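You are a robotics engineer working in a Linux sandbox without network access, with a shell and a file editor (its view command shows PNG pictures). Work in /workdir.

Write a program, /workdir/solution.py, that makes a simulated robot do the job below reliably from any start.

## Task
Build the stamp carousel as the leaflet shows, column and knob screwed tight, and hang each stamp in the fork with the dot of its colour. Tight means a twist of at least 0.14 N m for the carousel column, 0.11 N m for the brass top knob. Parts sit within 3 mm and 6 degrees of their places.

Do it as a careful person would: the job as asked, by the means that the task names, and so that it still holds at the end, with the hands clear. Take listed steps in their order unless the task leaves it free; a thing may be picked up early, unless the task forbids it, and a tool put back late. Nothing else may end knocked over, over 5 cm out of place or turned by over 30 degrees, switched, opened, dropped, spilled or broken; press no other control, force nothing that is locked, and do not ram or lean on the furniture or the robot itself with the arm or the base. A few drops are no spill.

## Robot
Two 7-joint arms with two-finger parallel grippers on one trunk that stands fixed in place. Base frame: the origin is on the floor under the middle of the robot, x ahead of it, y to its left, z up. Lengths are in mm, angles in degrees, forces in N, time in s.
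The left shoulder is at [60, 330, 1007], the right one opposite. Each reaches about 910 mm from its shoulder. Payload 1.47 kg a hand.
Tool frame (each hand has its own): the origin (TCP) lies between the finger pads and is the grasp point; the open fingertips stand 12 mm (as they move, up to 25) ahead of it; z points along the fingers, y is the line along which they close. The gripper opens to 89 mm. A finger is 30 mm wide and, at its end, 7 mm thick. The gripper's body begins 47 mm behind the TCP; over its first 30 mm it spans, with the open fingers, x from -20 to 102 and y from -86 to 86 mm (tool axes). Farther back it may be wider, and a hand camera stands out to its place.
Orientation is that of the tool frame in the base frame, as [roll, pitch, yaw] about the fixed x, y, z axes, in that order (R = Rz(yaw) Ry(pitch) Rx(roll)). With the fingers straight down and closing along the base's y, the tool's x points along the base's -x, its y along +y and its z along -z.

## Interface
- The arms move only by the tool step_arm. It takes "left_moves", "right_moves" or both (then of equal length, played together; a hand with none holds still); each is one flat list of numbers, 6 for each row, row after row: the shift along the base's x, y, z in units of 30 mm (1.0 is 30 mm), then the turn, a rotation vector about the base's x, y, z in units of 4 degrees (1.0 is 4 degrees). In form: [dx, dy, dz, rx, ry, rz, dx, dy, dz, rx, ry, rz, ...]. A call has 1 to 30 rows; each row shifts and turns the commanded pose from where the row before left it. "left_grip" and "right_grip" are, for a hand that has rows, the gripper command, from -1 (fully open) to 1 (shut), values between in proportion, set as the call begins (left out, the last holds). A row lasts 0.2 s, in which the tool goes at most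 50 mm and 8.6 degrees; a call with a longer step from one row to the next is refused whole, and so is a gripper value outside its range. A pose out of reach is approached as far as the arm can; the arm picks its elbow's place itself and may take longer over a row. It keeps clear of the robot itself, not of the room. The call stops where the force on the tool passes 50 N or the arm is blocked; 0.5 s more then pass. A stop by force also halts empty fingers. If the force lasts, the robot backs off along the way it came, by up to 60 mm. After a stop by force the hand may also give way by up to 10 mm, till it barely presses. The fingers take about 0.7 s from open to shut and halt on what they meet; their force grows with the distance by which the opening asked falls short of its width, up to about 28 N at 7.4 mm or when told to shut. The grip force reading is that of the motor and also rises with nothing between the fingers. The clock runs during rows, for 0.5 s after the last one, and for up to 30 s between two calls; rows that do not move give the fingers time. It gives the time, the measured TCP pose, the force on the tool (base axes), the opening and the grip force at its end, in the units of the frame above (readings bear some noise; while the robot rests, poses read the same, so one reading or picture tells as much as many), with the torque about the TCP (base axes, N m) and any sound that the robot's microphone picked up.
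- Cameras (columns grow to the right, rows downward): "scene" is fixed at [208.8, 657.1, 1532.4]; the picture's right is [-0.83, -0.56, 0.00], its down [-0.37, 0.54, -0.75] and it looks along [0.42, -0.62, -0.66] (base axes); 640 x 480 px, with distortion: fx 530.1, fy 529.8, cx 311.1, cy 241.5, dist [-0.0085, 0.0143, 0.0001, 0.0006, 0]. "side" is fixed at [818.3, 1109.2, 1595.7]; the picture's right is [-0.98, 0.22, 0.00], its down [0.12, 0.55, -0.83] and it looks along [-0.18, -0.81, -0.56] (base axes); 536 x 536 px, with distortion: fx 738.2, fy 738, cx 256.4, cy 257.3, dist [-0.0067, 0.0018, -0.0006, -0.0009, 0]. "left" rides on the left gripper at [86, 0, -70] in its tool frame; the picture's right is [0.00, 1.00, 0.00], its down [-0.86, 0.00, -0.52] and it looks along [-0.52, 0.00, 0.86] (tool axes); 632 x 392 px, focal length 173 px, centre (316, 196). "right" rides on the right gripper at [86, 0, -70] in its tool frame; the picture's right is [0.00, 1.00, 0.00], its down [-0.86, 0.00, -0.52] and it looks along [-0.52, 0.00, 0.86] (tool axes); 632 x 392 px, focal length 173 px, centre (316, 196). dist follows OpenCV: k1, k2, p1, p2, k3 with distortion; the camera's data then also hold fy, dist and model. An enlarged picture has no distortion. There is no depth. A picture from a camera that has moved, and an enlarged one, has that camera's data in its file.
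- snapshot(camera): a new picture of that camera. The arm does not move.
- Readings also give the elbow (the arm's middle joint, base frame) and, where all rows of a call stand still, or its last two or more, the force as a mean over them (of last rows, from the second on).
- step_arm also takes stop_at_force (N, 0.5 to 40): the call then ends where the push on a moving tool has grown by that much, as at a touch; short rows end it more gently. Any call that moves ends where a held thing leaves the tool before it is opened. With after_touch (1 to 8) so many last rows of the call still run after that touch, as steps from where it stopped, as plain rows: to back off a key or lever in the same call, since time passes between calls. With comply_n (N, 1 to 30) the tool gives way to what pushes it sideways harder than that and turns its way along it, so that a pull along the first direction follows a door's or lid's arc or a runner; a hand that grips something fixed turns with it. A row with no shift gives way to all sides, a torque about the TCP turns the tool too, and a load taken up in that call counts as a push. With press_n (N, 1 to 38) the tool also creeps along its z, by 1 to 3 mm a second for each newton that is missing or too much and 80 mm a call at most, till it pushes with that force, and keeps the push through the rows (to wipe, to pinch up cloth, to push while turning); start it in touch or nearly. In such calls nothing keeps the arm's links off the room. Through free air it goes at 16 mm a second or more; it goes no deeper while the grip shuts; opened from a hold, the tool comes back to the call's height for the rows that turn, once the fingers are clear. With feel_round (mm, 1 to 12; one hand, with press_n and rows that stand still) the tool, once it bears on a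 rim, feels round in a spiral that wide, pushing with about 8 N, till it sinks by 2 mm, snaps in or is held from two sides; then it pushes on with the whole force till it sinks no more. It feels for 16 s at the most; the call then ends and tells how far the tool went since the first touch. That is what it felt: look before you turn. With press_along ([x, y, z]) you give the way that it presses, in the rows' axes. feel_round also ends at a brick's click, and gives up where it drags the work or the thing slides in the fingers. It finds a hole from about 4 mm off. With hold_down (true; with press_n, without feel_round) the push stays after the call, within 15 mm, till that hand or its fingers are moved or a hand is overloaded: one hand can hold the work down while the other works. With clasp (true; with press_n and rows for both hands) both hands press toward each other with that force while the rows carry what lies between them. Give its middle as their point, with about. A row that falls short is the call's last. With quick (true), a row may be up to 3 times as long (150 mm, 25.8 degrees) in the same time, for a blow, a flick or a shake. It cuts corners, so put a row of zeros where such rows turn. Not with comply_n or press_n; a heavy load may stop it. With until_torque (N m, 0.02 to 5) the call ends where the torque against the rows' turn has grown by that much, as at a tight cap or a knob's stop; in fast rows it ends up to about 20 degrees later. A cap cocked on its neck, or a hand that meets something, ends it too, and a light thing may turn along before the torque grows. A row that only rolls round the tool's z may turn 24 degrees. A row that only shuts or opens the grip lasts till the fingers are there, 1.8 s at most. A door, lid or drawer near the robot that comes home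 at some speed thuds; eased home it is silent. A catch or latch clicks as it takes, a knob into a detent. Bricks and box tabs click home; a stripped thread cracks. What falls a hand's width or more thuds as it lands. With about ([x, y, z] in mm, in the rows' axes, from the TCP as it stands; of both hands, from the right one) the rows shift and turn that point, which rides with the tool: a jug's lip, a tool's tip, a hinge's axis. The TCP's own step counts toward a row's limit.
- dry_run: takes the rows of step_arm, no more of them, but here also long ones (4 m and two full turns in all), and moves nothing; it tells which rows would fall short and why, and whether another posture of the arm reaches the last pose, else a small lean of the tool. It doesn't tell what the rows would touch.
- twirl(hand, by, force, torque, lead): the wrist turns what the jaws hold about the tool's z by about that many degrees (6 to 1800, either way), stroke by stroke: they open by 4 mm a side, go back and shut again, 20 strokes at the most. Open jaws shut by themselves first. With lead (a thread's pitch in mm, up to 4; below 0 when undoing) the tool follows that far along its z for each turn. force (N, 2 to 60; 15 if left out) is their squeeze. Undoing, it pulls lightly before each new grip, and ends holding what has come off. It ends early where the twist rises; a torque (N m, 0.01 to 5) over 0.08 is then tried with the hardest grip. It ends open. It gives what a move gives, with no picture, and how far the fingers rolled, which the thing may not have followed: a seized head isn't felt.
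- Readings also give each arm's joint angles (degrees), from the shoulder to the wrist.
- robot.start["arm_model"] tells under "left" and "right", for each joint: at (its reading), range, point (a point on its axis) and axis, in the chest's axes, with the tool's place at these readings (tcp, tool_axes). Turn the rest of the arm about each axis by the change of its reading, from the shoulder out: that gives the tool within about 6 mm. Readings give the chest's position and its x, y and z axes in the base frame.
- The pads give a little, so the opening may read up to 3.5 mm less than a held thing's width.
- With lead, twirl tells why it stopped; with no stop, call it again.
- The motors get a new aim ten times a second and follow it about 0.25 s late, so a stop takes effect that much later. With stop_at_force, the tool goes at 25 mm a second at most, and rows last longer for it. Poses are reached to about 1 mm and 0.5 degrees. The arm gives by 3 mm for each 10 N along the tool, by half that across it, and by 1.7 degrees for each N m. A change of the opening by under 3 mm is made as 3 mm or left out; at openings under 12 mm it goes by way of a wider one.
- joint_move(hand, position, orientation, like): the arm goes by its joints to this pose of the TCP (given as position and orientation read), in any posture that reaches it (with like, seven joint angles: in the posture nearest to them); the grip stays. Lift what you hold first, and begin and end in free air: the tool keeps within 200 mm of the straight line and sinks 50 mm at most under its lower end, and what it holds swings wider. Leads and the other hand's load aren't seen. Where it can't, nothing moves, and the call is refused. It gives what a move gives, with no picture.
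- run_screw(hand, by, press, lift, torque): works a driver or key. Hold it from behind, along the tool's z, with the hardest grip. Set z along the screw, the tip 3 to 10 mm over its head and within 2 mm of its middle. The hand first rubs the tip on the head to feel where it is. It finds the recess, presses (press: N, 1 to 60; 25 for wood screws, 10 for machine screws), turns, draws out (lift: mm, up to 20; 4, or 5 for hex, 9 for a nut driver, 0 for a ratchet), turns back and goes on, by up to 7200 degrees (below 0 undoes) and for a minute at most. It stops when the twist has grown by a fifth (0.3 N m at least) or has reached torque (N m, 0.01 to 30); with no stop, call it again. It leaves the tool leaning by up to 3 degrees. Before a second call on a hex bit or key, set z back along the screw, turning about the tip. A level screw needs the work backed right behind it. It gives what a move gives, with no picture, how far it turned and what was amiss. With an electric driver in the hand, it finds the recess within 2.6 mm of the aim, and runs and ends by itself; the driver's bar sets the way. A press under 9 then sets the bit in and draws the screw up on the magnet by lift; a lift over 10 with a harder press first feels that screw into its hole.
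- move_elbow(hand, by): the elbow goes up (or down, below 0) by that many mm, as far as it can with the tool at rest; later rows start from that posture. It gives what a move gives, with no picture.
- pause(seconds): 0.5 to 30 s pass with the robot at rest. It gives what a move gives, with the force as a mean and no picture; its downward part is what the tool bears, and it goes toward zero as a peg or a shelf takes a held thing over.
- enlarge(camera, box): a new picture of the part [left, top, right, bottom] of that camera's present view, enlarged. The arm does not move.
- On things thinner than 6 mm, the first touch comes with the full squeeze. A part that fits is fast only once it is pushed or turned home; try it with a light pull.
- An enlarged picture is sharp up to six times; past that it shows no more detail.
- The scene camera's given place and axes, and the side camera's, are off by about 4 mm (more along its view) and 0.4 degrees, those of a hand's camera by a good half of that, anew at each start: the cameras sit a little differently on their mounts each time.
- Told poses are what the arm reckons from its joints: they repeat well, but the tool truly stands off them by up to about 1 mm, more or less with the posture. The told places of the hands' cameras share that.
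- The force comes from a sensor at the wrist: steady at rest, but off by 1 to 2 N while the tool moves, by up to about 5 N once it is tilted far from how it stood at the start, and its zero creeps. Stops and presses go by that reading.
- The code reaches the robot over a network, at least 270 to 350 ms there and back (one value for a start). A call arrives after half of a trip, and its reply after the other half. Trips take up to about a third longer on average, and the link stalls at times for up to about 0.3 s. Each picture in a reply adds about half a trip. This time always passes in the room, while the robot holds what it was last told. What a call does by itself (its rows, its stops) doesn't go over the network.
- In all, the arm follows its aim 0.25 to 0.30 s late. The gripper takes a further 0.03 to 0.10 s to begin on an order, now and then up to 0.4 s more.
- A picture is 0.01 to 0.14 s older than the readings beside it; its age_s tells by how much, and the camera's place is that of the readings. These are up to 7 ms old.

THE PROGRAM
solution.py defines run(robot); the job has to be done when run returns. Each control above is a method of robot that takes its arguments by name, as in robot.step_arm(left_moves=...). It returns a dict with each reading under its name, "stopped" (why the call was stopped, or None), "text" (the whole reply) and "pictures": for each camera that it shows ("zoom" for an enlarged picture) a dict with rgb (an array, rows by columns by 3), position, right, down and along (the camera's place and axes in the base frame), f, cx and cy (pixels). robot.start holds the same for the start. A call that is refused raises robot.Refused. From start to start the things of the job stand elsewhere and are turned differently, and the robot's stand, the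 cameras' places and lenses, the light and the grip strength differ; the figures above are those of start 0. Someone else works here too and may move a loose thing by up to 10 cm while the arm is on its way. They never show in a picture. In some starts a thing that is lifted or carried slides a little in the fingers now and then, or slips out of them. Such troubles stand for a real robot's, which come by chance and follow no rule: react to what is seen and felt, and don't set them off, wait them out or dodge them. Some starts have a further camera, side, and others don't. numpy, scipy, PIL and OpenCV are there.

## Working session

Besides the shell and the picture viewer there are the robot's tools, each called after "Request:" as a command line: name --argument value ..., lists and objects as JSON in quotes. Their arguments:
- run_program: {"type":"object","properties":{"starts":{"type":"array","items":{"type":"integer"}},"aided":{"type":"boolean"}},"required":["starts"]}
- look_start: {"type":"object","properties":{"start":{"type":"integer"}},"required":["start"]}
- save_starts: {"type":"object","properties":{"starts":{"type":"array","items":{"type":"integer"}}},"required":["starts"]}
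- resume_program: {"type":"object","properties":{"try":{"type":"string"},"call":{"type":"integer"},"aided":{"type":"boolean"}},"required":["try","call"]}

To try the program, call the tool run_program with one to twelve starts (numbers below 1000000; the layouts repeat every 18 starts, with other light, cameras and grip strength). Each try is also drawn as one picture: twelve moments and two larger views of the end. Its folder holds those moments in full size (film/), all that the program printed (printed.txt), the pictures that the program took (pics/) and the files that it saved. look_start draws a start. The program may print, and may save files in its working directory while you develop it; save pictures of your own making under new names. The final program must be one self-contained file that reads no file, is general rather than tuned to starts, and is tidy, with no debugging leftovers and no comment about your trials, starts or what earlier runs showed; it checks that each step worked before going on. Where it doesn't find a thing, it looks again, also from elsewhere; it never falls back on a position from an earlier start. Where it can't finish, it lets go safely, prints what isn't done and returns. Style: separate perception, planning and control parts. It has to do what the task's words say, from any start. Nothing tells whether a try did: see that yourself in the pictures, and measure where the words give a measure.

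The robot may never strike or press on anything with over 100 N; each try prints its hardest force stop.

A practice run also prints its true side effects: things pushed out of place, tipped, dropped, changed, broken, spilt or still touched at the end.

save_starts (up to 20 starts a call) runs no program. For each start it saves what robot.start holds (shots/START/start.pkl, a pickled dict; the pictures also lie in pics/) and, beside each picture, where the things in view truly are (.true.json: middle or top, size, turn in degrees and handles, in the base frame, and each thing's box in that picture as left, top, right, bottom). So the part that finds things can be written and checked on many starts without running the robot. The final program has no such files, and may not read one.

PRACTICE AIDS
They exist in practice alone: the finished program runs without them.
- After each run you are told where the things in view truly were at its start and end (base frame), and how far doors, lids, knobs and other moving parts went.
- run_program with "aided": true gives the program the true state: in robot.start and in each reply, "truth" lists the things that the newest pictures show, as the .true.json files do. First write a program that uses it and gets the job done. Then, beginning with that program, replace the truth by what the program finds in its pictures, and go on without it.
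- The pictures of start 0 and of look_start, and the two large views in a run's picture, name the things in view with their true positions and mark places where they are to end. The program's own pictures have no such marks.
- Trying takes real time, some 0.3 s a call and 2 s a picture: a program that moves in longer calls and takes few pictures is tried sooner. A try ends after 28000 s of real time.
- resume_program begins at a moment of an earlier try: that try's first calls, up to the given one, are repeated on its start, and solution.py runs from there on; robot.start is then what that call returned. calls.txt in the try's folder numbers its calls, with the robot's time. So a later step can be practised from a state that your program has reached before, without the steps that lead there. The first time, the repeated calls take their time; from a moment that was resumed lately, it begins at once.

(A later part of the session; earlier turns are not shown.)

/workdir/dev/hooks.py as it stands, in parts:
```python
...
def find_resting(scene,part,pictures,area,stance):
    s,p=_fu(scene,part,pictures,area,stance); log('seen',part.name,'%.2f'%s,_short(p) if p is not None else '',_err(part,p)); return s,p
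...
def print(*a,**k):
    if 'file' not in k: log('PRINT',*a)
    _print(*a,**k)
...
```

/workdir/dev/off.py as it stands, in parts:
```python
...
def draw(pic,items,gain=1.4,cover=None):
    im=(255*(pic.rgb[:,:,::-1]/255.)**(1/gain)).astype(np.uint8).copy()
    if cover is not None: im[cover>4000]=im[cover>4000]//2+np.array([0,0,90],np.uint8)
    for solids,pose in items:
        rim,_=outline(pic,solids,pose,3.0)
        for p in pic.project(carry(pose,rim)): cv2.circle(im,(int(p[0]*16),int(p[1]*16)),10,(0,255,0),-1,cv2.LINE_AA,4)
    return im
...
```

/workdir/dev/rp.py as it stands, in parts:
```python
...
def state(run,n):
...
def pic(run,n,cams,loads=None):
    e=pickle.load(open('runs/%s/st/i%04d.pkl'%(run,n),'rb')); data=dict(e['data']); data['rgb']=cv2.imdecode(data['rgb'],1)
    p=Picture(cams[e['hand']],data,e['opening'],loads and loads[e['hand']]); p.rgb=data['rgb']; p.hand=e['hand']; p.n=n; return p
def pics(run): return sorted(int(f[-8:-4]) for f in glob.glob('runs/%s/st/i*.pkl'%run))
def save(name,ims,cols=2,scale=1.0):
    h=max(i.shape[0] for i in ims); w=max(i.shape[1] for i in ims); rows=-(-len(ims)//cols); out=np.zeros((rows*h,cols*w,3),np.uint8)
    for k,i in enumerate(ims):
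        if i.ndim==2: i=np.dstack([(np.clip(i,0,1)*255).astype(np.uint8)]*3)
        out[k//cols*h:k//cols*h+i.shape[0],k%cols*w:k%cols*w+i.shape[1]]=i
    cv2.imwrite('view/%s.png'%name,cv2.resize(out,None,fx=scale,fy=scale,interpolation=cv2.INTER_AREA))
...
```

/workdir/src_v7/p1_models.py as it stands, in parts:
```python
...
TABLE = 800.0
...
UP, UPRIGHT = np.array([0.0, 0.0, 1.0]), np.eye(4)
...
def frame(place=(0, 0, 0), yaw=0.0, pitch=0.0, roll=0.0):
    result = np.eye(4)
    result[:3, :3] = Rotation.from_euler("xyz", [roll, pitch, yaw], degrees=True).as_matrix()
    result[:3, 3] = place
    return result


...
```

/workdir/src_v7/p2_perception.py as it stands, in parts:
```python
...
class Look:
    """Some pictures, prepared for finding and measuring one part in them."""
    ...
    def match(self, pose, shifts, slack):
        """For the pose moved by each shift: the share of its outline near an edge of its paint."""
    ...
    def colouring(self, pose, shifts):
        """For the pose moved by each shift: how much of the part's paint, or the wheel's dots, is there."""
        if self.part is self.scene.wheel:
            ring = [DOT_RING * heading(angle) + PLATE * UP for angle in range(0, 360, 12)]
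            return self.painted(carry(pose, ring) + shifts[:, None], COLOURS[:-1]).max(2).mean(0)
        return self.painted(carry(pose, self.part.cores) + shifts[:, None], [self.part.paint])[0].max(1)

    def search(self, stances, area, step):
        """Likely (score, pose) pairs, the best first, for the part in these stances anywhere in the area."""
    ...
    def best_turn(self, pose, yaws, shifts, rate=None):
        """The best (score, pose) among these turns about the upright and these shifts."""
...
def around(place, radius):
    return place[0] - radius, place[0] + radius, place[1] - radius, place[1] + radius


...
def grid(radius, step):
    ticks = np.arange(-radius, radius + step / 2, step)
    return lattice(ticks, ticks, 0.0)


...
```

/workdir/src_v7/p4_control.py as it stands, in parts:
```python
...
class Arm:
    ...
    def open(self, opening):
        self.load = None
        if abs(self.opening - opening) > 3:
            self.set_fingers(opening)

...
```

```bash
cd /workdir; grep -n "drag_out\|'make_room'" dev/hooks.py | cut -c1-200; cat > /tmp/t.py <<'E'
exec(open('/workdir/dev/rp.py').read())
run='024_start112'; ns=pics(run); print(ns[:30])
ims=[]
for a,b in ((591,593),(606,608)):
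    S,cams,loads,T,by=state(run,b); st=by['black stamp']; st.is_lost=True
    P=[pic(run,n,cams) for n in (a,b)]; look=Look(S,st,P)
    true=frame((614+28.7*np.cos(np.radians(-18)),92+28.7*np.sin(np.radians(-18)),800),-18)@st.falls[0]
    s,tp=look.best_turn(true,range(-6,7,2),grid(3,1)); print('true',s,tp[:3,3],look.match(tp,np.zeros((1,3)),3.4),look.colouring(tp,np.zeros((1,3))))
    found=look.search([frame(TABLE*UP,y)@st.falls[0] for y in range(0,360,15)],around(st.spot,130),4.5)
    print([(round(s,2),p[:2,3].round().tolist(),round(np.degrees(np.arctan2(p[1,2],p[0,2])))) for s,p in found[:12]])
    s,p=find_resting(S,st,P,around(st.spot,130),st.falls[0]); print(s,p[:3,3])
    for x in P: ims.append(draw(x,[(st.solids,tp)],2.0))
save('a',ims,2,0.9)
E
python3 /tmp/t.py
```

```text
[587, 589, 591, 593, 600, 602, 606, 608, 614, 617, 622, 624, 629, 631, 633, 635, 641, 644, 649, 651, 656, 659, 663, 665, 671, 674, 679, 681, 686, 688]
true 0.7549581756858019 [577.84 102.43 810.21] [0.26] [1.]
[(np.float64(0.41), [594.0, 94.0], 150), (np.float64(0.37), [596.0, 97.0], 165), (np.float64(0.37), [587.0, 112.0], -165), (np.float64(0.36), [597.0, 99.0], 135), (np.float64(0.36), [578.0, 102.0], 90), (np.float64(0.35), [594.0, 104.0], 180), (np.float64(0.34), [595.0, 82.0], 105), (np.float64(0.34), [575.0, 100.0], 75), (np.float64(0.33), [593.0, 90.0], 135), (np.float64(0.33), [593.0, 102.0], 120), (np.float64(0.33), [590.0, 128.0], -150), (np.float64(0.33), [579.0, 88.0], 120)]
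0.6382002235242997 [596.1   96.37 810.21]
true 0.7600605340677712 [577.84 101.43 810.21] [0.27] [1.]
[(np.float64(0.39), [591.0, 99.0], 180), (np.float64(0.37), [595.0, 98.0], 150), (np.float64(0.37), [593.0, 116.0], -165), (np.float64(0.36), [597.0, 100.0], 165), (np.float64(0.35), [585.0, 96.0], 120), (np.float64(0.34), [579.0, 105.0], 90), (np.float64(0.33), [571.0, 98.0], 75), (np.float64(0.33), [573.0, 101.0], 60), (np.float64(0.32), [591.0, 127.0], -150), (np.float64(0.32), [570.0, 78.0], 90), (np.float64(0.32), [594.0, 93.0], 135), (np.float64(0.32), [564.0, 106.0], 45)]
0.6387707869999949 [595.52  96.11 810.21]
```

```bash
cd /workdir && ls && wc -l src/*.py && diff -rq src src_v7; cat /tmp/t.py
```

```text
__pycache__
dev
pics
runs
shots
solution.py
src
src_v1
src_v2
src_v3
src_v4
src_v5a
src_v5b
src_v6
src_v7
start0
tools
view
   402 src/p1_models.py
   546 src/p2_perception.py
   647 src/p3_planning.py
   174 src/p4_control.py
   667 src/p5_job.py
  2436 total
Files src/p3_planning.py and src_v7/p3_planning.py differ
Files src/p5_job.py and src_v7/p5_job.py differ
Only in src_v7: solution_final.txt
exec(open('/workdir/dev/rp.py').read())
run='024_start112'; ns=pics(run); print(ns[:30])
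ims=[]
for a,b in ((591,593),(606,608)):
    S,cams,loads,T,by=state(run,b); st=by['black stamp']; st.is_lost=True
    P=[pic(run,n,cams) for n in (a,b)]; look=Look(S,st,P)
    true=frame((614+28.7*np.cos(np.radians(-18)),92+28.7*np.sin(np.radians(-18)),800),-18)@st.falls[0]
    s,tp=look.best_turn(true,range(-6,7,2),grid(3,1)); print('true',s,tp[:3,3],look.match(tp,np.zeros((1,3)),3.4),look.colouring(tp,np.zeros((1,3))))
    found=look.search([frame(TABLE*UP,y)@st.falls[0] for y in range(0,360,15)],around(st.spot,130),4.5)
    print([(round(s,2),p[:2,3].round().tolist(),round(np.degrees(np.arctan2(p[1,2],p[0,2])))) for s,p in found[:12]])
    s,p=find_resting(S,st,P,around(st.spot,130),st.falls[0]); print(s,p[:3,3])
    for x in P: ims.append(draw(x,[(st.solids,tp)],2.0))
save('a',ims,2,0.9)
```

View /workdir/view/a.png

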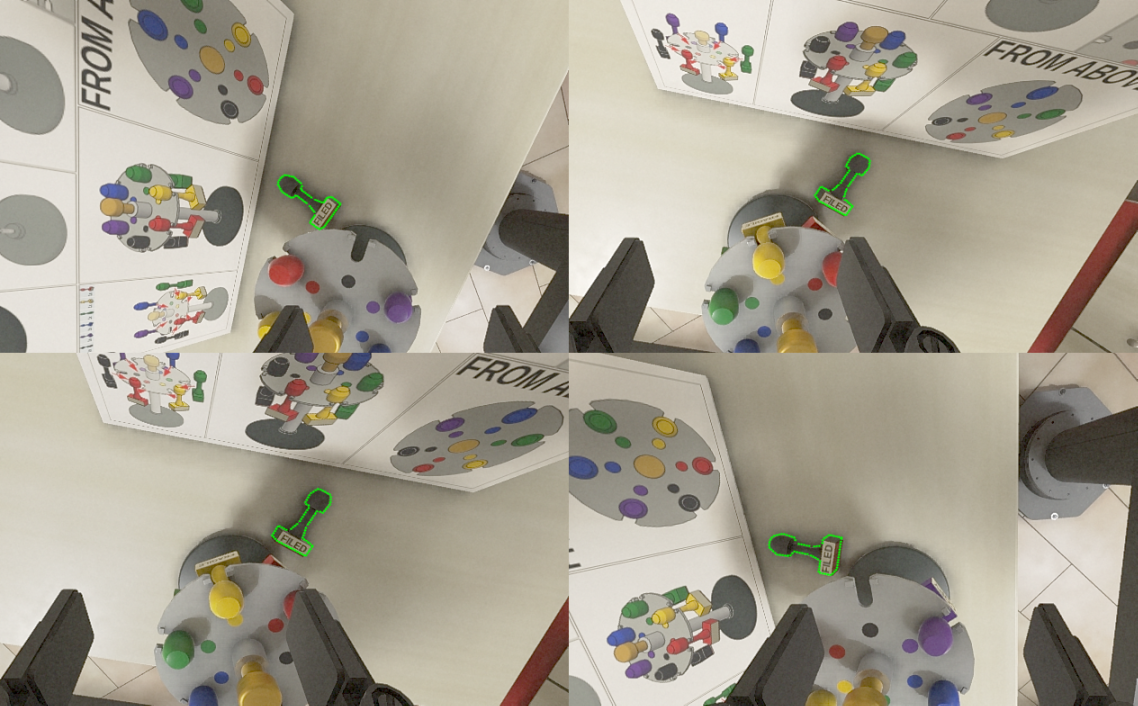

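```bash
cd /workdir && cat src/p1_models.py
```

```text
"""Builds the stamp carousel: column on foot, wheel on column, knob on top, six stamps in their forks.

Lengths are in mm and angles in degrees. The file has five parts: models, perception, planning,
control and the job. A hand's pose is q = (x, y, z, azimuth, tilt): the tool's x points toward the
azimuth, the fingers lean that way by the tilt, and the line along which they close stays level.
"""
import itertools
from functools import lru_cache, partial

import cv2
import numpy as np
from scipy.optimize import least_squares, linear_sum_assignment
from scipy.sparse import coo_matrix
from scipy.sparse.csgraph import dijkstra
from scipy.spatial import ConvexHull
from scipy.spatial.transform import Rotation

# ======================================================================================
# Models: frames, solids, the parts and the hand
# ======================================================================================

TABLE = 800.0
WORK_AREA = (330.0, 940.0, -620.0, 620.0)
SIDE_ROOM = 660.0                                          # furniture may stand farther out than this
SHOULDERS = {"left": np.array([60.0, 330.0, 1007.0]), "right": np.array([60.0, -330.0, 1007.0])}
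COLOURS = ("red", "yellow", "green", "blue", "purple", "black")

COLUMN_SEAT, WHEEL_SEAT, KNOB_SEAT = 24.0, 130.0, 152.0    # heights over the foot's underside
COLUMN_SHOULDER = WHEEL_SEAT - COLUMN_SEAT
PLATE = 3.0                                                # thickness of the wheel
DOT_RING, FORK_RING = 32.0, 56.6                           # radii on the wheel
STAMP_HANG = 54.0                                          # height of a stamp's head underside
STAMP_BLOCK = 19.8, 10.3, 17.0                             # half length, half depth and top of its block
LEAFLET_LEAN = 30.0
FINGERTIP = 25.5                                           # ahead of the TCP, fingers near shut
UP, UPRIGHT = np.array([0.0, 0.0, 1.0]), np.eye(4)


class Trouble(Exception):
    """A step did not work out; it may be tried again."""


def wrap(angle):
    return (np.asarray(angle) + 180.0) % 360.0 - 180.0


def unit(vectors):
    return vectors / (np.linalg.norm(vectors, axis=-1, keepdims=True) + 1e-9)


def dot(a, b):
    return (a * b).sum(-1, keepdims=True)


def heading(angle):
    return np.array([np.cos(np.radians(angle)), np.sin(np.radians(angle)), 0.0])


def frame(place=(0, 0, 0), yaw=0.0, pitch=0.0, roll=0.0):
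    result = np.eye(4)
    result[:3, :3] = Rotation.from_euler("xyz", [roll, pitch, yaw], degrees=True).as_matrix()
    result[:3, 3] = place
    return result


def nudge(step):
    """The frame for a shift (three numbers) and a rotation vector (three more)."""
    result = np.eye(4)
    result[:3, :3] = Rotation.from_rotvec(step[3:6], degrees=True).as_matrix()
    result[:3, 3] = step[:3]
    return result


def inverse(pose):
    return np.linalg.inv(pose)


def carry(pose, points):
    """Points moved by a frame, or by each of a stack of frames."""
    shift = pose[..., None, :3, 3] if pose.ndim > 2 else pose[:3, 3]
    return np.asarray(points, float) @ np.swapaxes(pose[..., :3, :3], -1, -2) + shift


def on_table(point):
    return np.r_[point[:2], TABLE]


def yaw_of(pose):
    return float(np.degrees(np.arctan2(-pose[0, 1], pose[1, 1])))


def lean_of(pose):
    return float(np.degrees(np.arccos(np.clip(pose[2, 2], -1, 1))))


def tool_frame(q):
    q = np.asarray(q, float)
    ca, sa = np.cos(np.radians(q[..., 3])), np.sin(np.radians(q[..., 3]))
    ct, st = np.cos(np.radians(q[..., 4])), np.sin(np.radians(q[..., 4]))
    zero = np.zeros_like(ca)
    rows = [[ct * ca, sa, st * ca, q[..., 0]], [ct * sa, -ca, st * sa, q[..., 1]],
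            [st, zero, -ct, q[..., 2]], [zero, zero, zero, zero + 1]]
    return np.stack([np.stack(row, -1) for row in rows], -2)


def tool_pose(tool):
    azimuth = np.degrees(np.arctan2(tool[0, 1], -tool[1, 1]))
    return np.r_[tool[:3, 3], azimuth, np.degrees(np.arctan2(tool[2, 0], -tool[2, 2]))]


def shifted(q, shift):
    return np.asarray(q, float) + np.r_[shift, 0.0, 0.0]


def raised(q, height):
    return shifted(q, (0.0, 0.0, height))


class Solid:
    """A convex piece: its corners give the outline, a box or cylinder round it the distance."""

    def __init__(self, corners, is_round):
        self.corners, self.is_round = np.asarray(corners, float), is_round
        low, high = self.corners.min(0), self.corners.max(0)
        self.middle, self.half = (low + high) / 2, (high - low) / 2

    def distance(self, points):
        gap = np.abs(points - self.middle)
        if self.is_round:
            gap = np.stack([np.hypot(gap[..., 0], gap[..., 1]), gap[..., 2]], -1) - self.half[1:]
        else:
            gap = gap - self.half
        return np.linalg.norm(np.maximum(gap, 0), axis=-1) + np.minimum(gap.max(-1), 0)

    def skin(self, step):
        """Points spread over the surface, about a step apart."""
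        axes = [np.linspace(-h, h, int(np.ceil(2 * h / step)) + 1) for h in self.half]
        points = np.stack(np.meshgrid(*axes), -1).reshape(-1, 3)
        points = points[(np.abs(points) > self.half - 1e-6).any(1)]
        if self.is_round:
            radius = np.maximum(np.hypot(points[:, 0], points[:, 1]), 1e-6)
            points[:, :2] *= np.minimum(1, self.half[0] / radius)[:, None]
        return points + self.middle


def turned(*profile, at=(0, 0, 0)):
    """A solid of revolution through these (radius, height) points."""
    count = 4 * int(4 * np.sqrt(max(r for r, _ in profile)))
    angles = np.linspace(0, 2 * np.pi, count, endpoint=False)
    rings = [np.c_[r * np.cos(angles), r * np.sin(angles), np.full(count, z)] for r, z in profile]
    return Solid(np.concatenate(rings) + at, True)


def block(xs, ys, zs):
    return Solid(list(itertools.product(xs, ys, zs)), False)


class Part:
    """A thing of the job: its shape, how it is gripped, and where it is believed to be."""

    def __init__(self, name, paint, solids, grip_height=0.0, lowest_tip=0.0, width=0.0, yaws=(0,)):
        self.name, self.paint, self.solids = name, paint, solids
        self.grip_height, self.lowest_tip, self.width = grip_height, lowest_tip, width
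        self.corners = np.concatenate([solid.corners for solid in solids])
        self.skin = np.concatenate([solid.skin(11.0) for solid in solids])
        self.height, self.radius = self.corners[:, 2].max(), np.hypot(*self.corners[:, :2].T).max()
        self.spine = np.linspace(0, self.height, 4)[:, None] * UP
        self.yaws = yaws            # the turns about its axis at which it looks different
        self.marks = solids         # what is measured for an exact pose
        self.landmarks = self.corners[::7]      # what a good view of it shows
        self.faces = []             # flat tops whose rims show within the outline
        self.cores = [solids[0].middle, grip_height * UP]       # points at which its paint shows
        self.bulk = solids          # what the hand keeps clear of
        self.slices = solids        # what hides other things
        self.falls = []             # the ways it can lie on the table
        self.balance = grip_height  # where along its axis it is best taken when it lies
        self.other_holds = []       # (place on its axis, turn of the hand from across to lengthwise)
        self.least_clarity = 0.5    # at which it counts as seen
        self.pose = None
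        self.mounted = False
        self.is_lost = False        # the pose is only where to look first
        self.label = 0.0            # stamps: evidence that the label is on the -y face of the pose

    @property
    def place(self):
        return self.pose[:3, 3]

    @property
    def spot(self):
        """Where the part is on the table, or over it."""
        return on_table(carry(self.pose, self.balance * UP))

    @property
    def is_fallen(self):
        return lean_of(self.pose) > 30

    @property
    def is_upside_down(self):
        return lean_of(self.pose) > 150

    @property
    def heights(self):
        """Of its lowest and its highest point over the table."""
        heights = carry(self.pose, self.corners)[:, 2] - TABLE
        return heights.min(), heights.max()

    def lying(self, tilt, turn=0.0):
        """The part turned about its axis, tipped over toward x, and laid on the level z = 0."""
        pose = frame(pitch=tilt) @ frame(-self.balance * UP, turn)
        return frame(-carry(pose, self.corners)[:, 2].min() * UP) @ pose

    def stance(self):
        """How the part rests, whatever its spot and the direction in which it points."""
        direction = np.degrees(np.arctan2(*self.pose[1::-1, 2])) if self.is_fallen else yaw_of(self.pose)
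        return inverse(frame(self.spot, direction)) @ self.pose

    def breadth(self, height, direction):
        """How wide the part is at this place on its axis, measured in a direction of the room."""
        along = direction @ self.pose[:3, :3]
        points = np.concatenate([self.corners, self.skin])
        return self.height if abs(along[2]) > 0.7 else np.ptp(points[np.abs(points[:, 2] - height) < 7] @ along)

    def sinkage(self, width):
        """How far the part has slid down, at least, if the fingers hold it where it is only this wide."""
        radii, heights = np.hypot(*self.corners[:, :2].T), self.corners[:, 2]
        thin = (heights > self.grip_height) & (radii < width / 2 + 2)
        return heights[thin].min(initial=self.height) - self.lowest_tip

    def mismatch(self, pose):
        """How far the part is from this pose, at whichever end that is more."""
        ends = [(0, 0, 0), (0, 0, self.height), (40 * (len(self.yaws) > 1), 0, 0)]
        return np.linalg.norm(carry(pose, ends) - carry(self.pose, ends), axis=1).max()


def make_stamp(colour):
    length, depth, top = STAMP_BLOCK
    solids = [block((-length, length), (-depth, depth), (3, top)), turned((8.3, top), (8.3, 20), (4.75, 32)),
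              turned((4.75, 32), (4.75, 54)), turned((10.9, 54), (12, 65.7), (7.7, 74))]
    stamp = Part(colour + " stamp", colour, solids, 65.7, 56.5, 24.0, range(0, 180, 15))
    stamp.faces, stamp.landmarks, stamp.least_clarity = [turned((7.7, 74))], solids[0].skin(8.0), 0.4
    stamp.falls, stamp.other_holds = [stamp.lying(88.4, 90), stamp.lying(99.1)], [(10.0, 0), (37.0, 90)]
    return stamp


def make_wheel():
    wheel = Part("wheel", "any", [turned((75, 0), (75, PLATE)), turned((13, PLATE), (13, 21))],
                 13.0, 5.0, 26.0, range(0, 60, 6))
    wheel.marks = [turned((6.05, PLATE), at=DOT_RING * heading(60 * k)) for k in range(6)]
    wheel.faces = [turned((13, 21)), turned((5.25, 21))]
    wheel.landmarks = np.concatenate([mark.corners[::7] for mark in wheel.marks])
    return wheel


def make_foot():
    solids = [turned((63.65, 0), (63.65, 9), (61.7, 11), (13, 19)), turned((13, 19), (13, 24)),
              turned((4, 24), (4, 38))]
    foot = Part("foot", "black", solids, 22.0, 19.0, 26.0)
    foot.marks, foot.landmarks, foot.cores = solids[:1], solids[0].corners[::7], [(45, 0, 3), (-45, 0, 3)]
    return foot


def make_column():
    solids = [turned((11, 0), (11, 106)), turned((5, 106), (5, 128)), turned((3, 128), (3, 139))]
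    column = Part("column", "steel", solids, 93.0, 80.0, 22.0)
    column.faces, column.least_clarity, column.balance = [turned((11, 106)), turned((3, 139))], 0.55, 66.0
    column.falls, column.other_holds = [column.lying(90)], [(25.0, 0), (95.0, 0)]
    return column


def make_knob():
    solids = [turned((8, 0), (8, 15)), turned((14, 15), (14, 25), (12.3, 26.6))]
    knob = Part("knob", "brass", solids, 20.0, 5.0, 28.0)
    knob.falls, knob.other_holds = [knob.lying(90), knob.lying(68.2), knob.lying(180)], [(13.3, 90)]
    return knob


def make_leaflet():
    """Its frame stands at the middle of the lower edge, with z up the leaning sheet."""
    sheet = block((0, 5), np.linspace(-210, 210, 9), np.linspace(0, 300, 9))
    leaflet = Part("leaflet", "grey", [sheet])
    leaflet.cores = [(0, 0, 6)]
    leaflet.bulk = [block((-4, 150), (-214, 214), (-4, 304))]
    leaflet.slices = [block((0, 5), np.linspace(-210, 210, 9), (z, z + 15)) for z in range(0, 300, 15)]
    return leaflet


CAMERA_MOUNT = np.array([[0, -0.8559, -0.5172, 86], [1, 0, 0, 0], [0, -0.5172, 0.8559, -70], [0, 0, 0, 1]])
PICTURE = (632, 392)
FOCAL = 173.3


def fingertip(opening):
    return np.interp(opening, (22, 40, 60, 89), (FINGERTIP, 24.5, 21.5, 13))


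@lru_cache(maxsize=None)
def finger_solids(opening):
    """Fingers, linkage and palm in the tool frame, at an opening in whole mm."""
    tip = fingertip(opening)
    solids = [block((-20, 20), (-52, 52), (-80, -47))]
    for side in (-1, 1):
        inner = side * opening / 2
        solids += [block((-14, 14), (inner, inner + side * 7), (tip - 16, tip)),
                   block((-15, 15), (inner, inner + side * 13), (tip - 40, tip - 16)),
                   block((-16, 16), (inner, inner + side * 22), (tip - 58, tip - 40)),
                   block((-16, 16), (inner, inner + side * 42), (-80, tip - 58))]
    return solids


@lru_cache(maxsize=None)
def hand_skin(opening):
    """Points on the whole hand in the tool frame: fingers, body, camera with its stalk, wrist."""
    bulk = [block((-29, 29), (-52, 52), (-110, -80)), block((-38, 38), (-52, 52), (-150, -110)),
            block((66, 106), (-24, 24), (-92, -47)), block((38, 80), (-10, 10), (-135, -85)),
            block((-64, -38), (-22, 22), (-155, -100)), turned((50, -290), (50, -150))]
    return np.concatenate([solid.skin(12.0) for solid in finger_solids(opening)]
                          + [solid.skin(20.0) for solid in bulk])


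class Scene:
    """All that is believed about the things on the table."""

    def __init__(self):
        self.leaflet, self.foot, self.column = make_leaflet(), make_foot(), make_column()
        self.wheel, self.knob = make_wheel(), make_knob()
        self.stamps = [make_stamp(colour) for colour in COLOURS]
        self.parts = [self.leaflet, self.foot, self.wheel, *self.stamps, self.knob, self.column]
        self.forks = {}         # colour: direction of its fork in the wheel's frame
        self.dot_misfits = np.zeros((6, len(COLOURS)))      # of each dot with each colour, summed
        self.table_rim = None   # the lines round an area that is known to be table
        self.loading_side = None    # the direction in which a fork best faces while it gets its stamp

    def floor(self):
        """The height below which the hand may not go: over everything, while nothing is known."""
        return TABLE + self.column.height if self.table_rim is None else TABLE - 3

    def note_table(self):
        """The table reaches at least as far as the things that stand on it."""
        bases = [carry(part.pose, part.solids[0].corners) for part in self.placed()]
        self.table_rim = ConvexHull(np.concatenate(bases)[:, :2]).equations

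    def inland(self, spots):
        """How far within the known part of the table these spots lie."""
        return -(spots[..., :2] @ self.table_rim[:, :2].T + self.table_rim[:, 2]).max(-1)

    def wall(self):
        return 700.0 if self.leaflet.pose is None else self.leaflet.place[0] + 180

    def off_leaflet(self, spots):
        """How far these spots on the table lie from the leaflet; below zero if under or behind it."""
        if self.leaflet.pose is None:
            return np.full(spots.shape[:-1], np.inf)
        local = carry(inverse(frame(self.leaflet.place, yaw_of(self.leaflet.pose))), spots)
        return np.maximum(-local[..., 0], np.abs(local[..., 1]) - 210)

    def is_open(self, spots):
        """Whether a part may rest on these spots: neither under the leaflet nor at the wall."""
        farthest = np.inf if self.leaflet.pose is None else self.wall() + 10
        return (self.off_leaflet(spots) > -4) & (spots[..., 0] < farthest)

    def tallest_loose(self, load):
        loose = [part for part in self.parts[1:] if not part.mounted and not (load and part is load[0])]
        return TABLE + max(part.height for part in loose)

    def placed(self, without=()):
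        return [part for part in self.parts if part.pose is not None and part not in without]

    def stances(self, part):
        """The ways in which a part may come to rest when dropped: on the table, the foot's rim or the wheel."""
        stances = [UPRIGHT, *part.falls]
        if part is self.wheel:
            stances.append(frame(7 * UP))
        if part is self.knob and self.wheel.mounted:
            stances += [frame((WHEEL_SEAT + PLATE) * UP) @ stance for stance in stances]
        return stances

    def loading_spot(self):
        """The spot on the table over which stamps are lifted to their forks."""
        return self.foot.spot + (0 if self.loading_side is None else 115 * heading(self.loading_side))

    def off_loading_side(self, stamp, turn=0.0):
        """By what angle the stamp's fork would miss the loading side after this turn of the wheel."""
        return abs(wrap(yaw_of(self.wheel.pose) + self.forks[stamp.paint] + turn - self.loading_side))

    def misturn(self, stamp):
        return abs(wrap(yaw_of(stamp.pose) - yaw_of(self.seat(stamp))))

    def off_seat(self, stamp):
        return np.linalg.norm(stamp.place - self.seat(stamp)[:3, 3])

    def hangs_right(self, stamp):
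        return stamp.mounted and self.off_seat(stamp) < 2.3 and self.misturn(stamp) < 3.8

    def seat(self, part):
        """Where a part belongs on the carousel."""
        if part in self.stamps:
            fork = self.forks[part.paint]
            spot = FORK_RING * heading(fork) + (0, 0, PLATE - STAMP_HANG)
            return self.wheel.pose @ frame(spot, fork + 90)
        height = {self.column: COLUMN_SEAT, self.wheel: WHEEL_SEAT, self.knob: KNOB_SEAT}[part]
        return frame(self.foot.place + (0, 0, height))
```

```bash
cd /workdir && sed -n 1,330p src/p2_perception.py
```

```text
# ======================================================================================
# Perception: the parts' outlines are matched with the hand cameras' pictures
# ======================================================================================

# Log(red / green), log(blue / green) and log brightness, each as a difference from the table's.
PAINTS = {"red": (1.59, 0.03, -1.0), "yellow": (0.2, -1.96, -0.6), "green": (-1.03, -0.84, -1.0),
          "blue": (-0.42, 1.18, -0.8), "purple": (0.52, 1.16, -0.65), "black": (-0.05, 0.1, -1.2),
          "brass": (0.32, -1.02, -0.7)}


def ramp(value, zero, one):
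    return np.clip((value - zero) / (one - zero), 0, 1)


def best_of(options):
    """The (score, thing) pair with the highest score."""
    return max(options, key=lambda option: option[0])


def sample(image, pixels):
    """The image's values at these (column, row) positions."""
    flat = pixels.reshape(-1, 2).astype(np.float32)
    count = len(flat)
    grid = np.concatenate([flat, np.zeros((1024 - count % 1024, 2), np.float32)]).reshape(-1, 1024, 2)
    values = cv2.remap(image, grid, None, cv2.INTER_LINEAR, borderMode=cv2.BORDER_REPLICATE)
    return values.reshape(-1, *image.shape[2:])[:count].reshape(pixels.shape[:-1] + image.shape[2:])


class Camera:
    """What is learnt about a hand camera: its error on the mount, and the table's colour in it."""

    def __init__(self):
        self.error = np.eye(4)
        self.table_tint = np.zeros(3, np.float32)


class View:
    """The geometry of what a hand camera sees from one pose."""

    def __init__(self, camera, tool, opening, load=None):
        self.camera, self.tool, self.opening, self.load = camera, tool, int(round(opening)), load
        self.size, self.focal, self.centre = PICTURE, FOCAL, np.array(PICTURE) / 2

    @property
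    def eye(self):
        return self.tool @ CAMERA_MOUNT @ self.camera.error

    def project(self, points):
        local = carry(inverse(self.eye), points)
        return local[..., :2] / np.maximum(local[..., 2:], 1.0) * self.focal + self.centre - 0.5

    def scale(self, points):
        """Pixels for each mm at these points."""
        return self.focal / np.maximum(carry(inverse(self.eye), points)[..., 2], 20.0)

    def cover(self, scene, subject):
        """For each pixel, the height below which the subject may be hidden by something else."""
        shapes = [(np.inf, carry(self.tool, solid.corners)) for solid in finger_solids(self.opening)]
        if self.load and self.load[0] is not subject:
            part, grasp = self.load
            shapes += [(np.inf, carry(self.tool @ grasp, solid.corners)) for solid in part.solids]
        reach = np.inf          # things that stand farther off than this are behind the subject
        if subject.pose is not None and not subject.is_lost:
            reach = np.linalg.norm(carry(subject.pose, subject.corners)[:, :2] - self.eye[:2, 3], axis=1).max() + 12
        for part in scene.placed(without=[subject]):
            corners = [carry(part.pose, solid.corners) for solid in part.slices]
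            shapes += [(points[:, 2].max(), points) for points in corners if part.radius > 50
                       or np.linalg.norm(points[:, :2] - self.eye[:2, 3], axis=1).min() < reach]
        heights = np.zeros(self.size[::-1], np.float32)
        for top, points in sorted(shapes, key=lambda shape: shape[0]):
            points = points[carry(inverse(self.eye), points)[:, 2] > 10]
            if len(points) > 2:
                hull = cv2.convexHull(self.project(points).round().astype(np.int32))
                cv2.fillConvexPoly(heights, hull, float(min(top, 5000.0)))
        rim = 2 * int(1 + self.focal / FOCAL) + 1
        heights = cv2.dilate(heights, np.ones((rim, rim), np.uint8))
        heights[:3], heights[-3:], heights[:, :3], heights[:, -3:] = (5000.0,) * 4
        return heights

    def shows(self, cover, points):
        return sample(cover, self.project(points)) < points[..., 2] + 2.0


class Picture(View):
    """A view with its image."""

    def __init__(self, camera, data, opening, load=None):
        left, _, right = np.linalg.svd(np.array([data["right"], data["down"], data["along"]], float).T)
        eye = np.eye(4)
        eye[:3, :3], eye[:3, 3] = left @ right, data["position"]
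        super().__init__(camera, eye @ inverse(CAMERA_MOUNT), opening, load)
        self.size, self.focal = data["rgb"].shape[1::-1], data["f"]
        self.centre = np.array([data["cx"], data["cy"]], float)
        self.image = cv2.GaussianBlur(data["rgb"].astype(np.float32), (0, 0), 0.9)
        logs = np.log(self.image + 6)
        self.tints = np.dstack([logs[..., 0] - logs[..., 1], logs[..., 2] - logs[..., 1], logs.mean(2)])
        self.likenesses, self.fields = {}, {}

    def edges(self, blur):
        """For each pixel: the doubled direction across its edge, from 0 long (grain) to 1 (a clear edge)."""
        if blur not in self.fields:
            logs = cv2.GaussianBlur(np.log(self.image + 6), (0, 0), 0.7 * blur - 0.6)
            dx, dy = blur * cv2.Sobel(logs, -1, 1, 0), blur * cv2.Sobel(logs, -1, 0, 1)
            xx, yy, xy = [cv2.GaussianBlur((a * b).sum(2), (0, 0), blur) for a, b in ((dx, dx), (dy, dy), (dx, dy))]
            field = np.dstack([xx - yy, 2 * xy])
            size = np.linalg.norm(field, axis=2) + 1e-9
            grain = np.sqrt(np.median(xx + yy)) + 0.005
            self.fields[blur] = (field * (ramp(np.sqrt(size) / grain, 0.7, 3.0) / size)[..., None]).astype(np.float32)
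        return self.fields[blur]

    def likeness(self, paint):
        """How well each pixel agrees with a paint, from 0 to 1."""
        if paint not in self.likenesses:
            red, blue, light = np.moveaxis(self.tints - self.camera.table_tint, 2, 0)
            chroma = np.hypot(red, blue)
            if paint == "black":
                like = ramp(light, -0.45, -0.85) * ramp(chroma, 0.5, 0.3)
            elif paint == "grey":
                like = ramp(blue, 0.03, 0.08) * ramp(chroma, 0.4, 0.25) * ramp(light, -0.9, -0.6)
            elif paint == "steel":
                like = ramp(chroma, 0.35, 0.2) * ramp(light, -1.3, -0.9)
            elif paint == "any":
                like = np.ones_like(red)
            else:
                tint = PAINTS[paint]
                off = np.abs(wrap(np.degrees(np.arctan2(blue, red) - np.arctan2(tint[1], tint[0]))))
                spread = 6 if paint in ("yellow", "brass") else 12
                like = ramp(off, 2 * spread, spread) * ramp(chroma / np.hypot(*tint[:2]), 0.2, 0.45)
            self.likenesses[paint] = like.astype(np.float32)
        return self.likenesses[paint]


def learn_table_tint(pictures):
    """The table fills most of the middle of the work area, so the median there is its colour."""
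    tints = []
    for picture in pictures:
        pixels = picture.project(lattice(np.arange(520, 700, 6), np.arange(-300, 400, 6), TABLE))
        tints.append(sample(picture.tints, pixels[((pixels > 0) & (pixels < picture.size)).all(1)]))
    pictures[0].camera.table_tint = np.median(np.concatenate(tints), 0)


def outline(view, solids, pose, spacing):
    """Points of the part along its outline (own frame), and the outward normals in the picture."""
    eye = inverse(view.eye) @ pose
    corners = [solid.corners[carry(eye, solid.corners)[:, 2] > 20] for solid in solids]
    rings = []
    for points in corners:
        if len(points) > 2:
            pixels = view.project(carry(pose, points))
            order = cv2.convexHull(pixels.astype(np.float32), returnPoints=False).ravel()
            along = np.roll(pixels[order], -1, 0) - pixels[order]
            length = np.linalg.norm(along, axis=1) + 1e-9
            rings.append((points[order], pixels[order], np.c_[along[:, 1], -along[:, 0]] / length[:, None], length))
    found, normals = [np.zeros((0, 3))], [np.zeros((0, 2))]
    for points, _, normal, length in rings:
        length = length / view.scale(carry(pose, points)).mean()
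        walked = np.r_[0, np.cumsum(length)]
        stops = np.arange(spacing / 2, min(walked[-1], 4000), spacing)
        side = np.searchsorted(walked, stops) - 1
        share = ((stops - walked[side]) / length[side])[:, None]
        rim = points[side] * (1 - share) + np.roll(points, -1, 0)[side] * share
        pixels, free = view.project(carry(pose, rim)), np.ones(len(rim), bool)
        for other, their_pixels, their_normal, _ in rings:
            if other is not points and len(rim):
                free &= (pixels @ their_normal.T - (their_pixels * their_normal).sum(1)).max(1) > 1
        found.append(rim[free])
        normals.append(normal[side][free])
    return np.concatenate(found), np.concatenate(normals)


class Look:
    """Some pictures, prepared for finding and measuring one part in them."""

    def __init__(self, scene, part, pictures):
        self.scene, self.part, self.pictures = scene, part, pictures
        self.covers = [picture.cover(scene, part) for picture in pictures]

    def __iter__(self):
        return zip(self.pictures, self.covers)

    def share(self, total, seen, traced):
        """The mean merit of the points seen, less where only a sliver of those traced is in sight."""
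        return total / (np.maximum(seen, traced / max(len(self.pictures), 2)) + 10)

    def may_show_label(self, pose):
        """Whether the part is a stamp that lies on a long face of its block, perhaps with the label up."""
        return self.part in self.scene.stamps and abs(pose[2, 1]) > 0.7

    def match(self, pose, shifts, slack):
        """For the pose moved by each shift: the share of its outline near an edge of its paint."""
        part, paint = self.part, self.part.paint
        total, count, traced = np.zeros(len(shifts)), np.zeros(len(shifts)), 0
        for picture, cover in self:
            rim, normals = outline(picture, part.solids, pose, 3.0 + part.radius / 12)
            if not len(rim):
                continue
            points = carry(pose, rim) + shifts[:, None]
            pixels = picture.project(points)
            step = np.maximum(slack * picture.scale(carry(pose, rim)), 1.5)[:, None] * normals
            inner, outer = sample(picture.image, pixels - step), sample(picture.image, pixels + step)
            contrast = np.linalg.norm(inner - outer, axis=-1) / np.exp(picture.camera.table_tint[2])
            like = picture.likeness(paint)
            agreement = sample(like, pixels - step) * (1 - 0.8 * sample(like, pixels + step) * (paint != "steel"))
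            if self.may_show_label(pose):
                agreement = np.maximum(agreement, 0.7 * (rim[:, 2] < STAMP_BLOCK[2] + 0.1))
            edge = ramp(contrast, 0.04, 0.2) * agreement
            seen = sample(cover, pixels) < points[..., 2] + 2.0
            total, count, traced = total + (edge * seen).sum(1), count + seen.sum(1), traced + len(rim)
        return self.share(total, count, traced)

    def traces(self, picture, pose):
        """The lines by which the part is measured: points (own frame), normals, and the paint within."""
        part = self.part
        is_hung = part.mounted and part in self.scene.stamps
        groups = [(part.solids[-1:] if is_hung else part.marks, part.paint)]
        if carry(inverse(pose), picture.eye[:3, 3])[2] > part.height:
            groups += [([face], part.paint if part in self.scene.stamps else "any") for face in part.faces]
        if self.may_show_label(pose):
            length, depth, top = STAMP_BLOCK
            groups.append(([block((-length, length), (depth * np.sign(pose[2, 1]),), (3, top))], "any"))
        return [(*outline(picture, solids, pose, 1.5 + part.radius / 60), paint) for solids, paint in groups]

    def clarity(self, pose, shifts=np.zeros((1, 3))):
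        """For the pose moved by each shift: the share of its lines that lie right on sharp edges."""
        total, count, traced = np.zeros(len(shifts)), np.zeros(len(shifts)), 0
        for picture, cover in self:
            blur = int(np.clip(picture.scale(carry(pose, (0, 0, self.part.height / 2))) / 2.2 + 0.5, 1, 3))
            for rim, normals, paint in self.traces(picture, pose):
                if len(rim):
                    points = carry(pose, rim) + shifts[:, None]
                    pixels = picture.project(points)
                    doubled = np.c_[normals[:, 0] ** 2 - normals[:, 1] ** 2, 2 * normals[:, 0] * normals[:, 1]]
                    edge = ramp((sample(picture.edges(blur), pixels) * doubled).sum(-1), 0.3, 0.9)
                    edge *= 0.2 + 0.8 * sample(picture.likeness(paint), pixels - 2.5 * blur * normals)
                    seen = sample(cover, pixels) < points[..., 2] + 2.0
                    total, count, traced = total + (edge * seen).sum(1), count + seen.sum(1), traced + len(rim)
        return self.share(total, count, traced)

    def credit(self, pose):
        """The clarity of a pose; none for a lying column whose lines run on past its ends, as a seam's do."""
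        own = self.clarity(pose)[0]
        if self.part is not self.scene.column or lean_of(pose) < 30:
            return own
        beyond = self.clarity(pose, np.outer((-1, 1), self.part.height * pose[:3, 2])).max()
        return own * ramp(beyond / (own + 1e-9), 0.8, 0.55)

    def painted(self, points, paints):
        """For each paint and point: in what share of the pictures that show the point it has that paint."""
        total, count = np.zeros((len(paints), *points.shape[:-1])), np.zeros(points.shape[:-1])
        for picture, cover in self:
            pixels = picture.project(points)
            seen = sample(cover, pixels) < points[..., 2] + 2.0
            total += [seen * sample(picture.likeness(paint), pixels) for paint in paints]
            count += seen
        return total / np.maximum(count, 1)

    def colouring(self, pose, shifts):
        """For the pose moved by each shift: how much of the part's paint, or the wheel's dots, is there."""
        if self.part is self.scene.wheel:
            ring = [DOT_RING * heading(angle) + PLATE * UP for angle in range(0, 360, 12)]
            return self.painted(carry(pose, ring) + shifts[:, None], COLOURS[:-1]).max(2).mean(0)
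        return self.painted(carry(pose, self.part.cores) + shifts[:, None], [self.part.paint])[0].max(1)

    def search(self, stances, area, step):
        """Likely (score, pose) pairs, the best first, for the part in these stances anywhere in the area."""
        found, cell = [], 90.0
        offsets = np.arange(-cell / 2, cell / 2, step)
        shifts = lattice(offsets, offsets, 0.0)
        for x in np.arange(area[0], area[1], cell) + cell / 2:
            for y in np.arange(area[2], area[3], cell) + cell / 2:
                within = shifts[(shifts[:, 0] + x <= area[1]) & (shifts[:, 1] + y <= area[3])]
                for stance in stances if len(within) else ():
                    pose = frame((x, y, 0)) @ stance
                    is_open = self.scene.is_open(within[:, None] + carry(pose, self.part.spine)).all(1)
                    scores = self.colouring(pose, within) * is_open
                    likely, scores = within[scores > 0.4], scores[scores > 0.4]
                    if len(likely):
                        if self.part is not self.scene.wheel:
                            scores = self.match(pose, likely, max(2.0, 0.75 * step))
                        found.append((scores.max(), frame(likely[scores.argmax()]) @ pose))
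        return sorted(found, key=lambda option: -option[0])

    def best_turn(self, pose, yaws, shifts, rate=None):
        """The best (score, pose) among these turns about the upright and these shifts."""
        middle, options = carry(pose, self.part.height / 2 * UP), []
        for yaw in yaws:
            turn = frame(middle, yaw) @ frame(-middle) @ pose
            scores = (rate or self.clarity)(turn, shifts)
            options.append((scores.max(), frame(shifts[scores.argmax()]) @ turn))
        return best_of(options)

    def square_up(self, pose, span, slack=3.0):
        """A stamp's pose, spun so that the top of its block runs along the edges near it; and how sharp they are."""
        length, depth, top = STAMP_BLOCK
        halves = np.array([length, depth, length, depth])
        along, out = np.meshgrid(np.linspace(-0.92, 0.92, 25), np.arange(-slack, slack + 0.1, 0.25))
        rims = np.array([carry(frame(yaw=90 * k), np.dstack([along * halves[k], halves[k - 1] + out, top + 0 * out]))
                         for k in range(4)])
        poses = [pose @ frame(yaw=spin) for spin in np.arange(-span, span + 0.1, 0.5)]
        points, scores = np.array([carry(each, rims) for each in poses]), 0.0
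        for picture, cover in self:
            tints, seen = sample(picture.tints, picture.project(points)), picture.shows(cover, points)
            jumps = (tints[:, :, 2:] - tints[:, :, :-2]) * (seen[:, :, 2:] & seen[:, :, :-2])[..., None]
            scores = scores + np.linalg.norm(jumps.mean(3), axis=-1).max(2) @ halves
        return scores.max(), poses[scores.argmax()]

    def fit(self, pose, doubt, basis=None, reach=2.0):
        """Pull the lines onto the edges. Doubt: how far each of the six motions of the basis may go."""
        basis = frame(pose[:3, 3]) if basis is None else basis
        free, motion = np.flatnonzero(doubt), np.zeros(6)

        def moved(by):
            return basis @ nudge(by) @ inverse(basis) @ pose

        def across(picture, rim, normals, by):
            return (picture.project(carry(moved(by), rim)) * normals).sum(1)

        for span in np.geomspace(reach, 0.8, 6):
            slopes, misses, weights = [np.zeros((0, len(free)))], [[]], [[]]
            for picture, cover in self:
                for rim, normals, paint in self.traces(picture, moved(motion)):
                    seen = picture.shows(cover, carry(moved(motion), rim))
                    if seen.sum() < 5:
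                        continue
                    rim, normals = rim[seen], normals[seen]
                    points = carry(moved(motion), rim)
                    scale = picture.scale(points)
                    miss, weight = nearest_edges(picture, paint, picture.project(points), normals, span * scale)
                    now = across(picture, rim, normals, motion)
```

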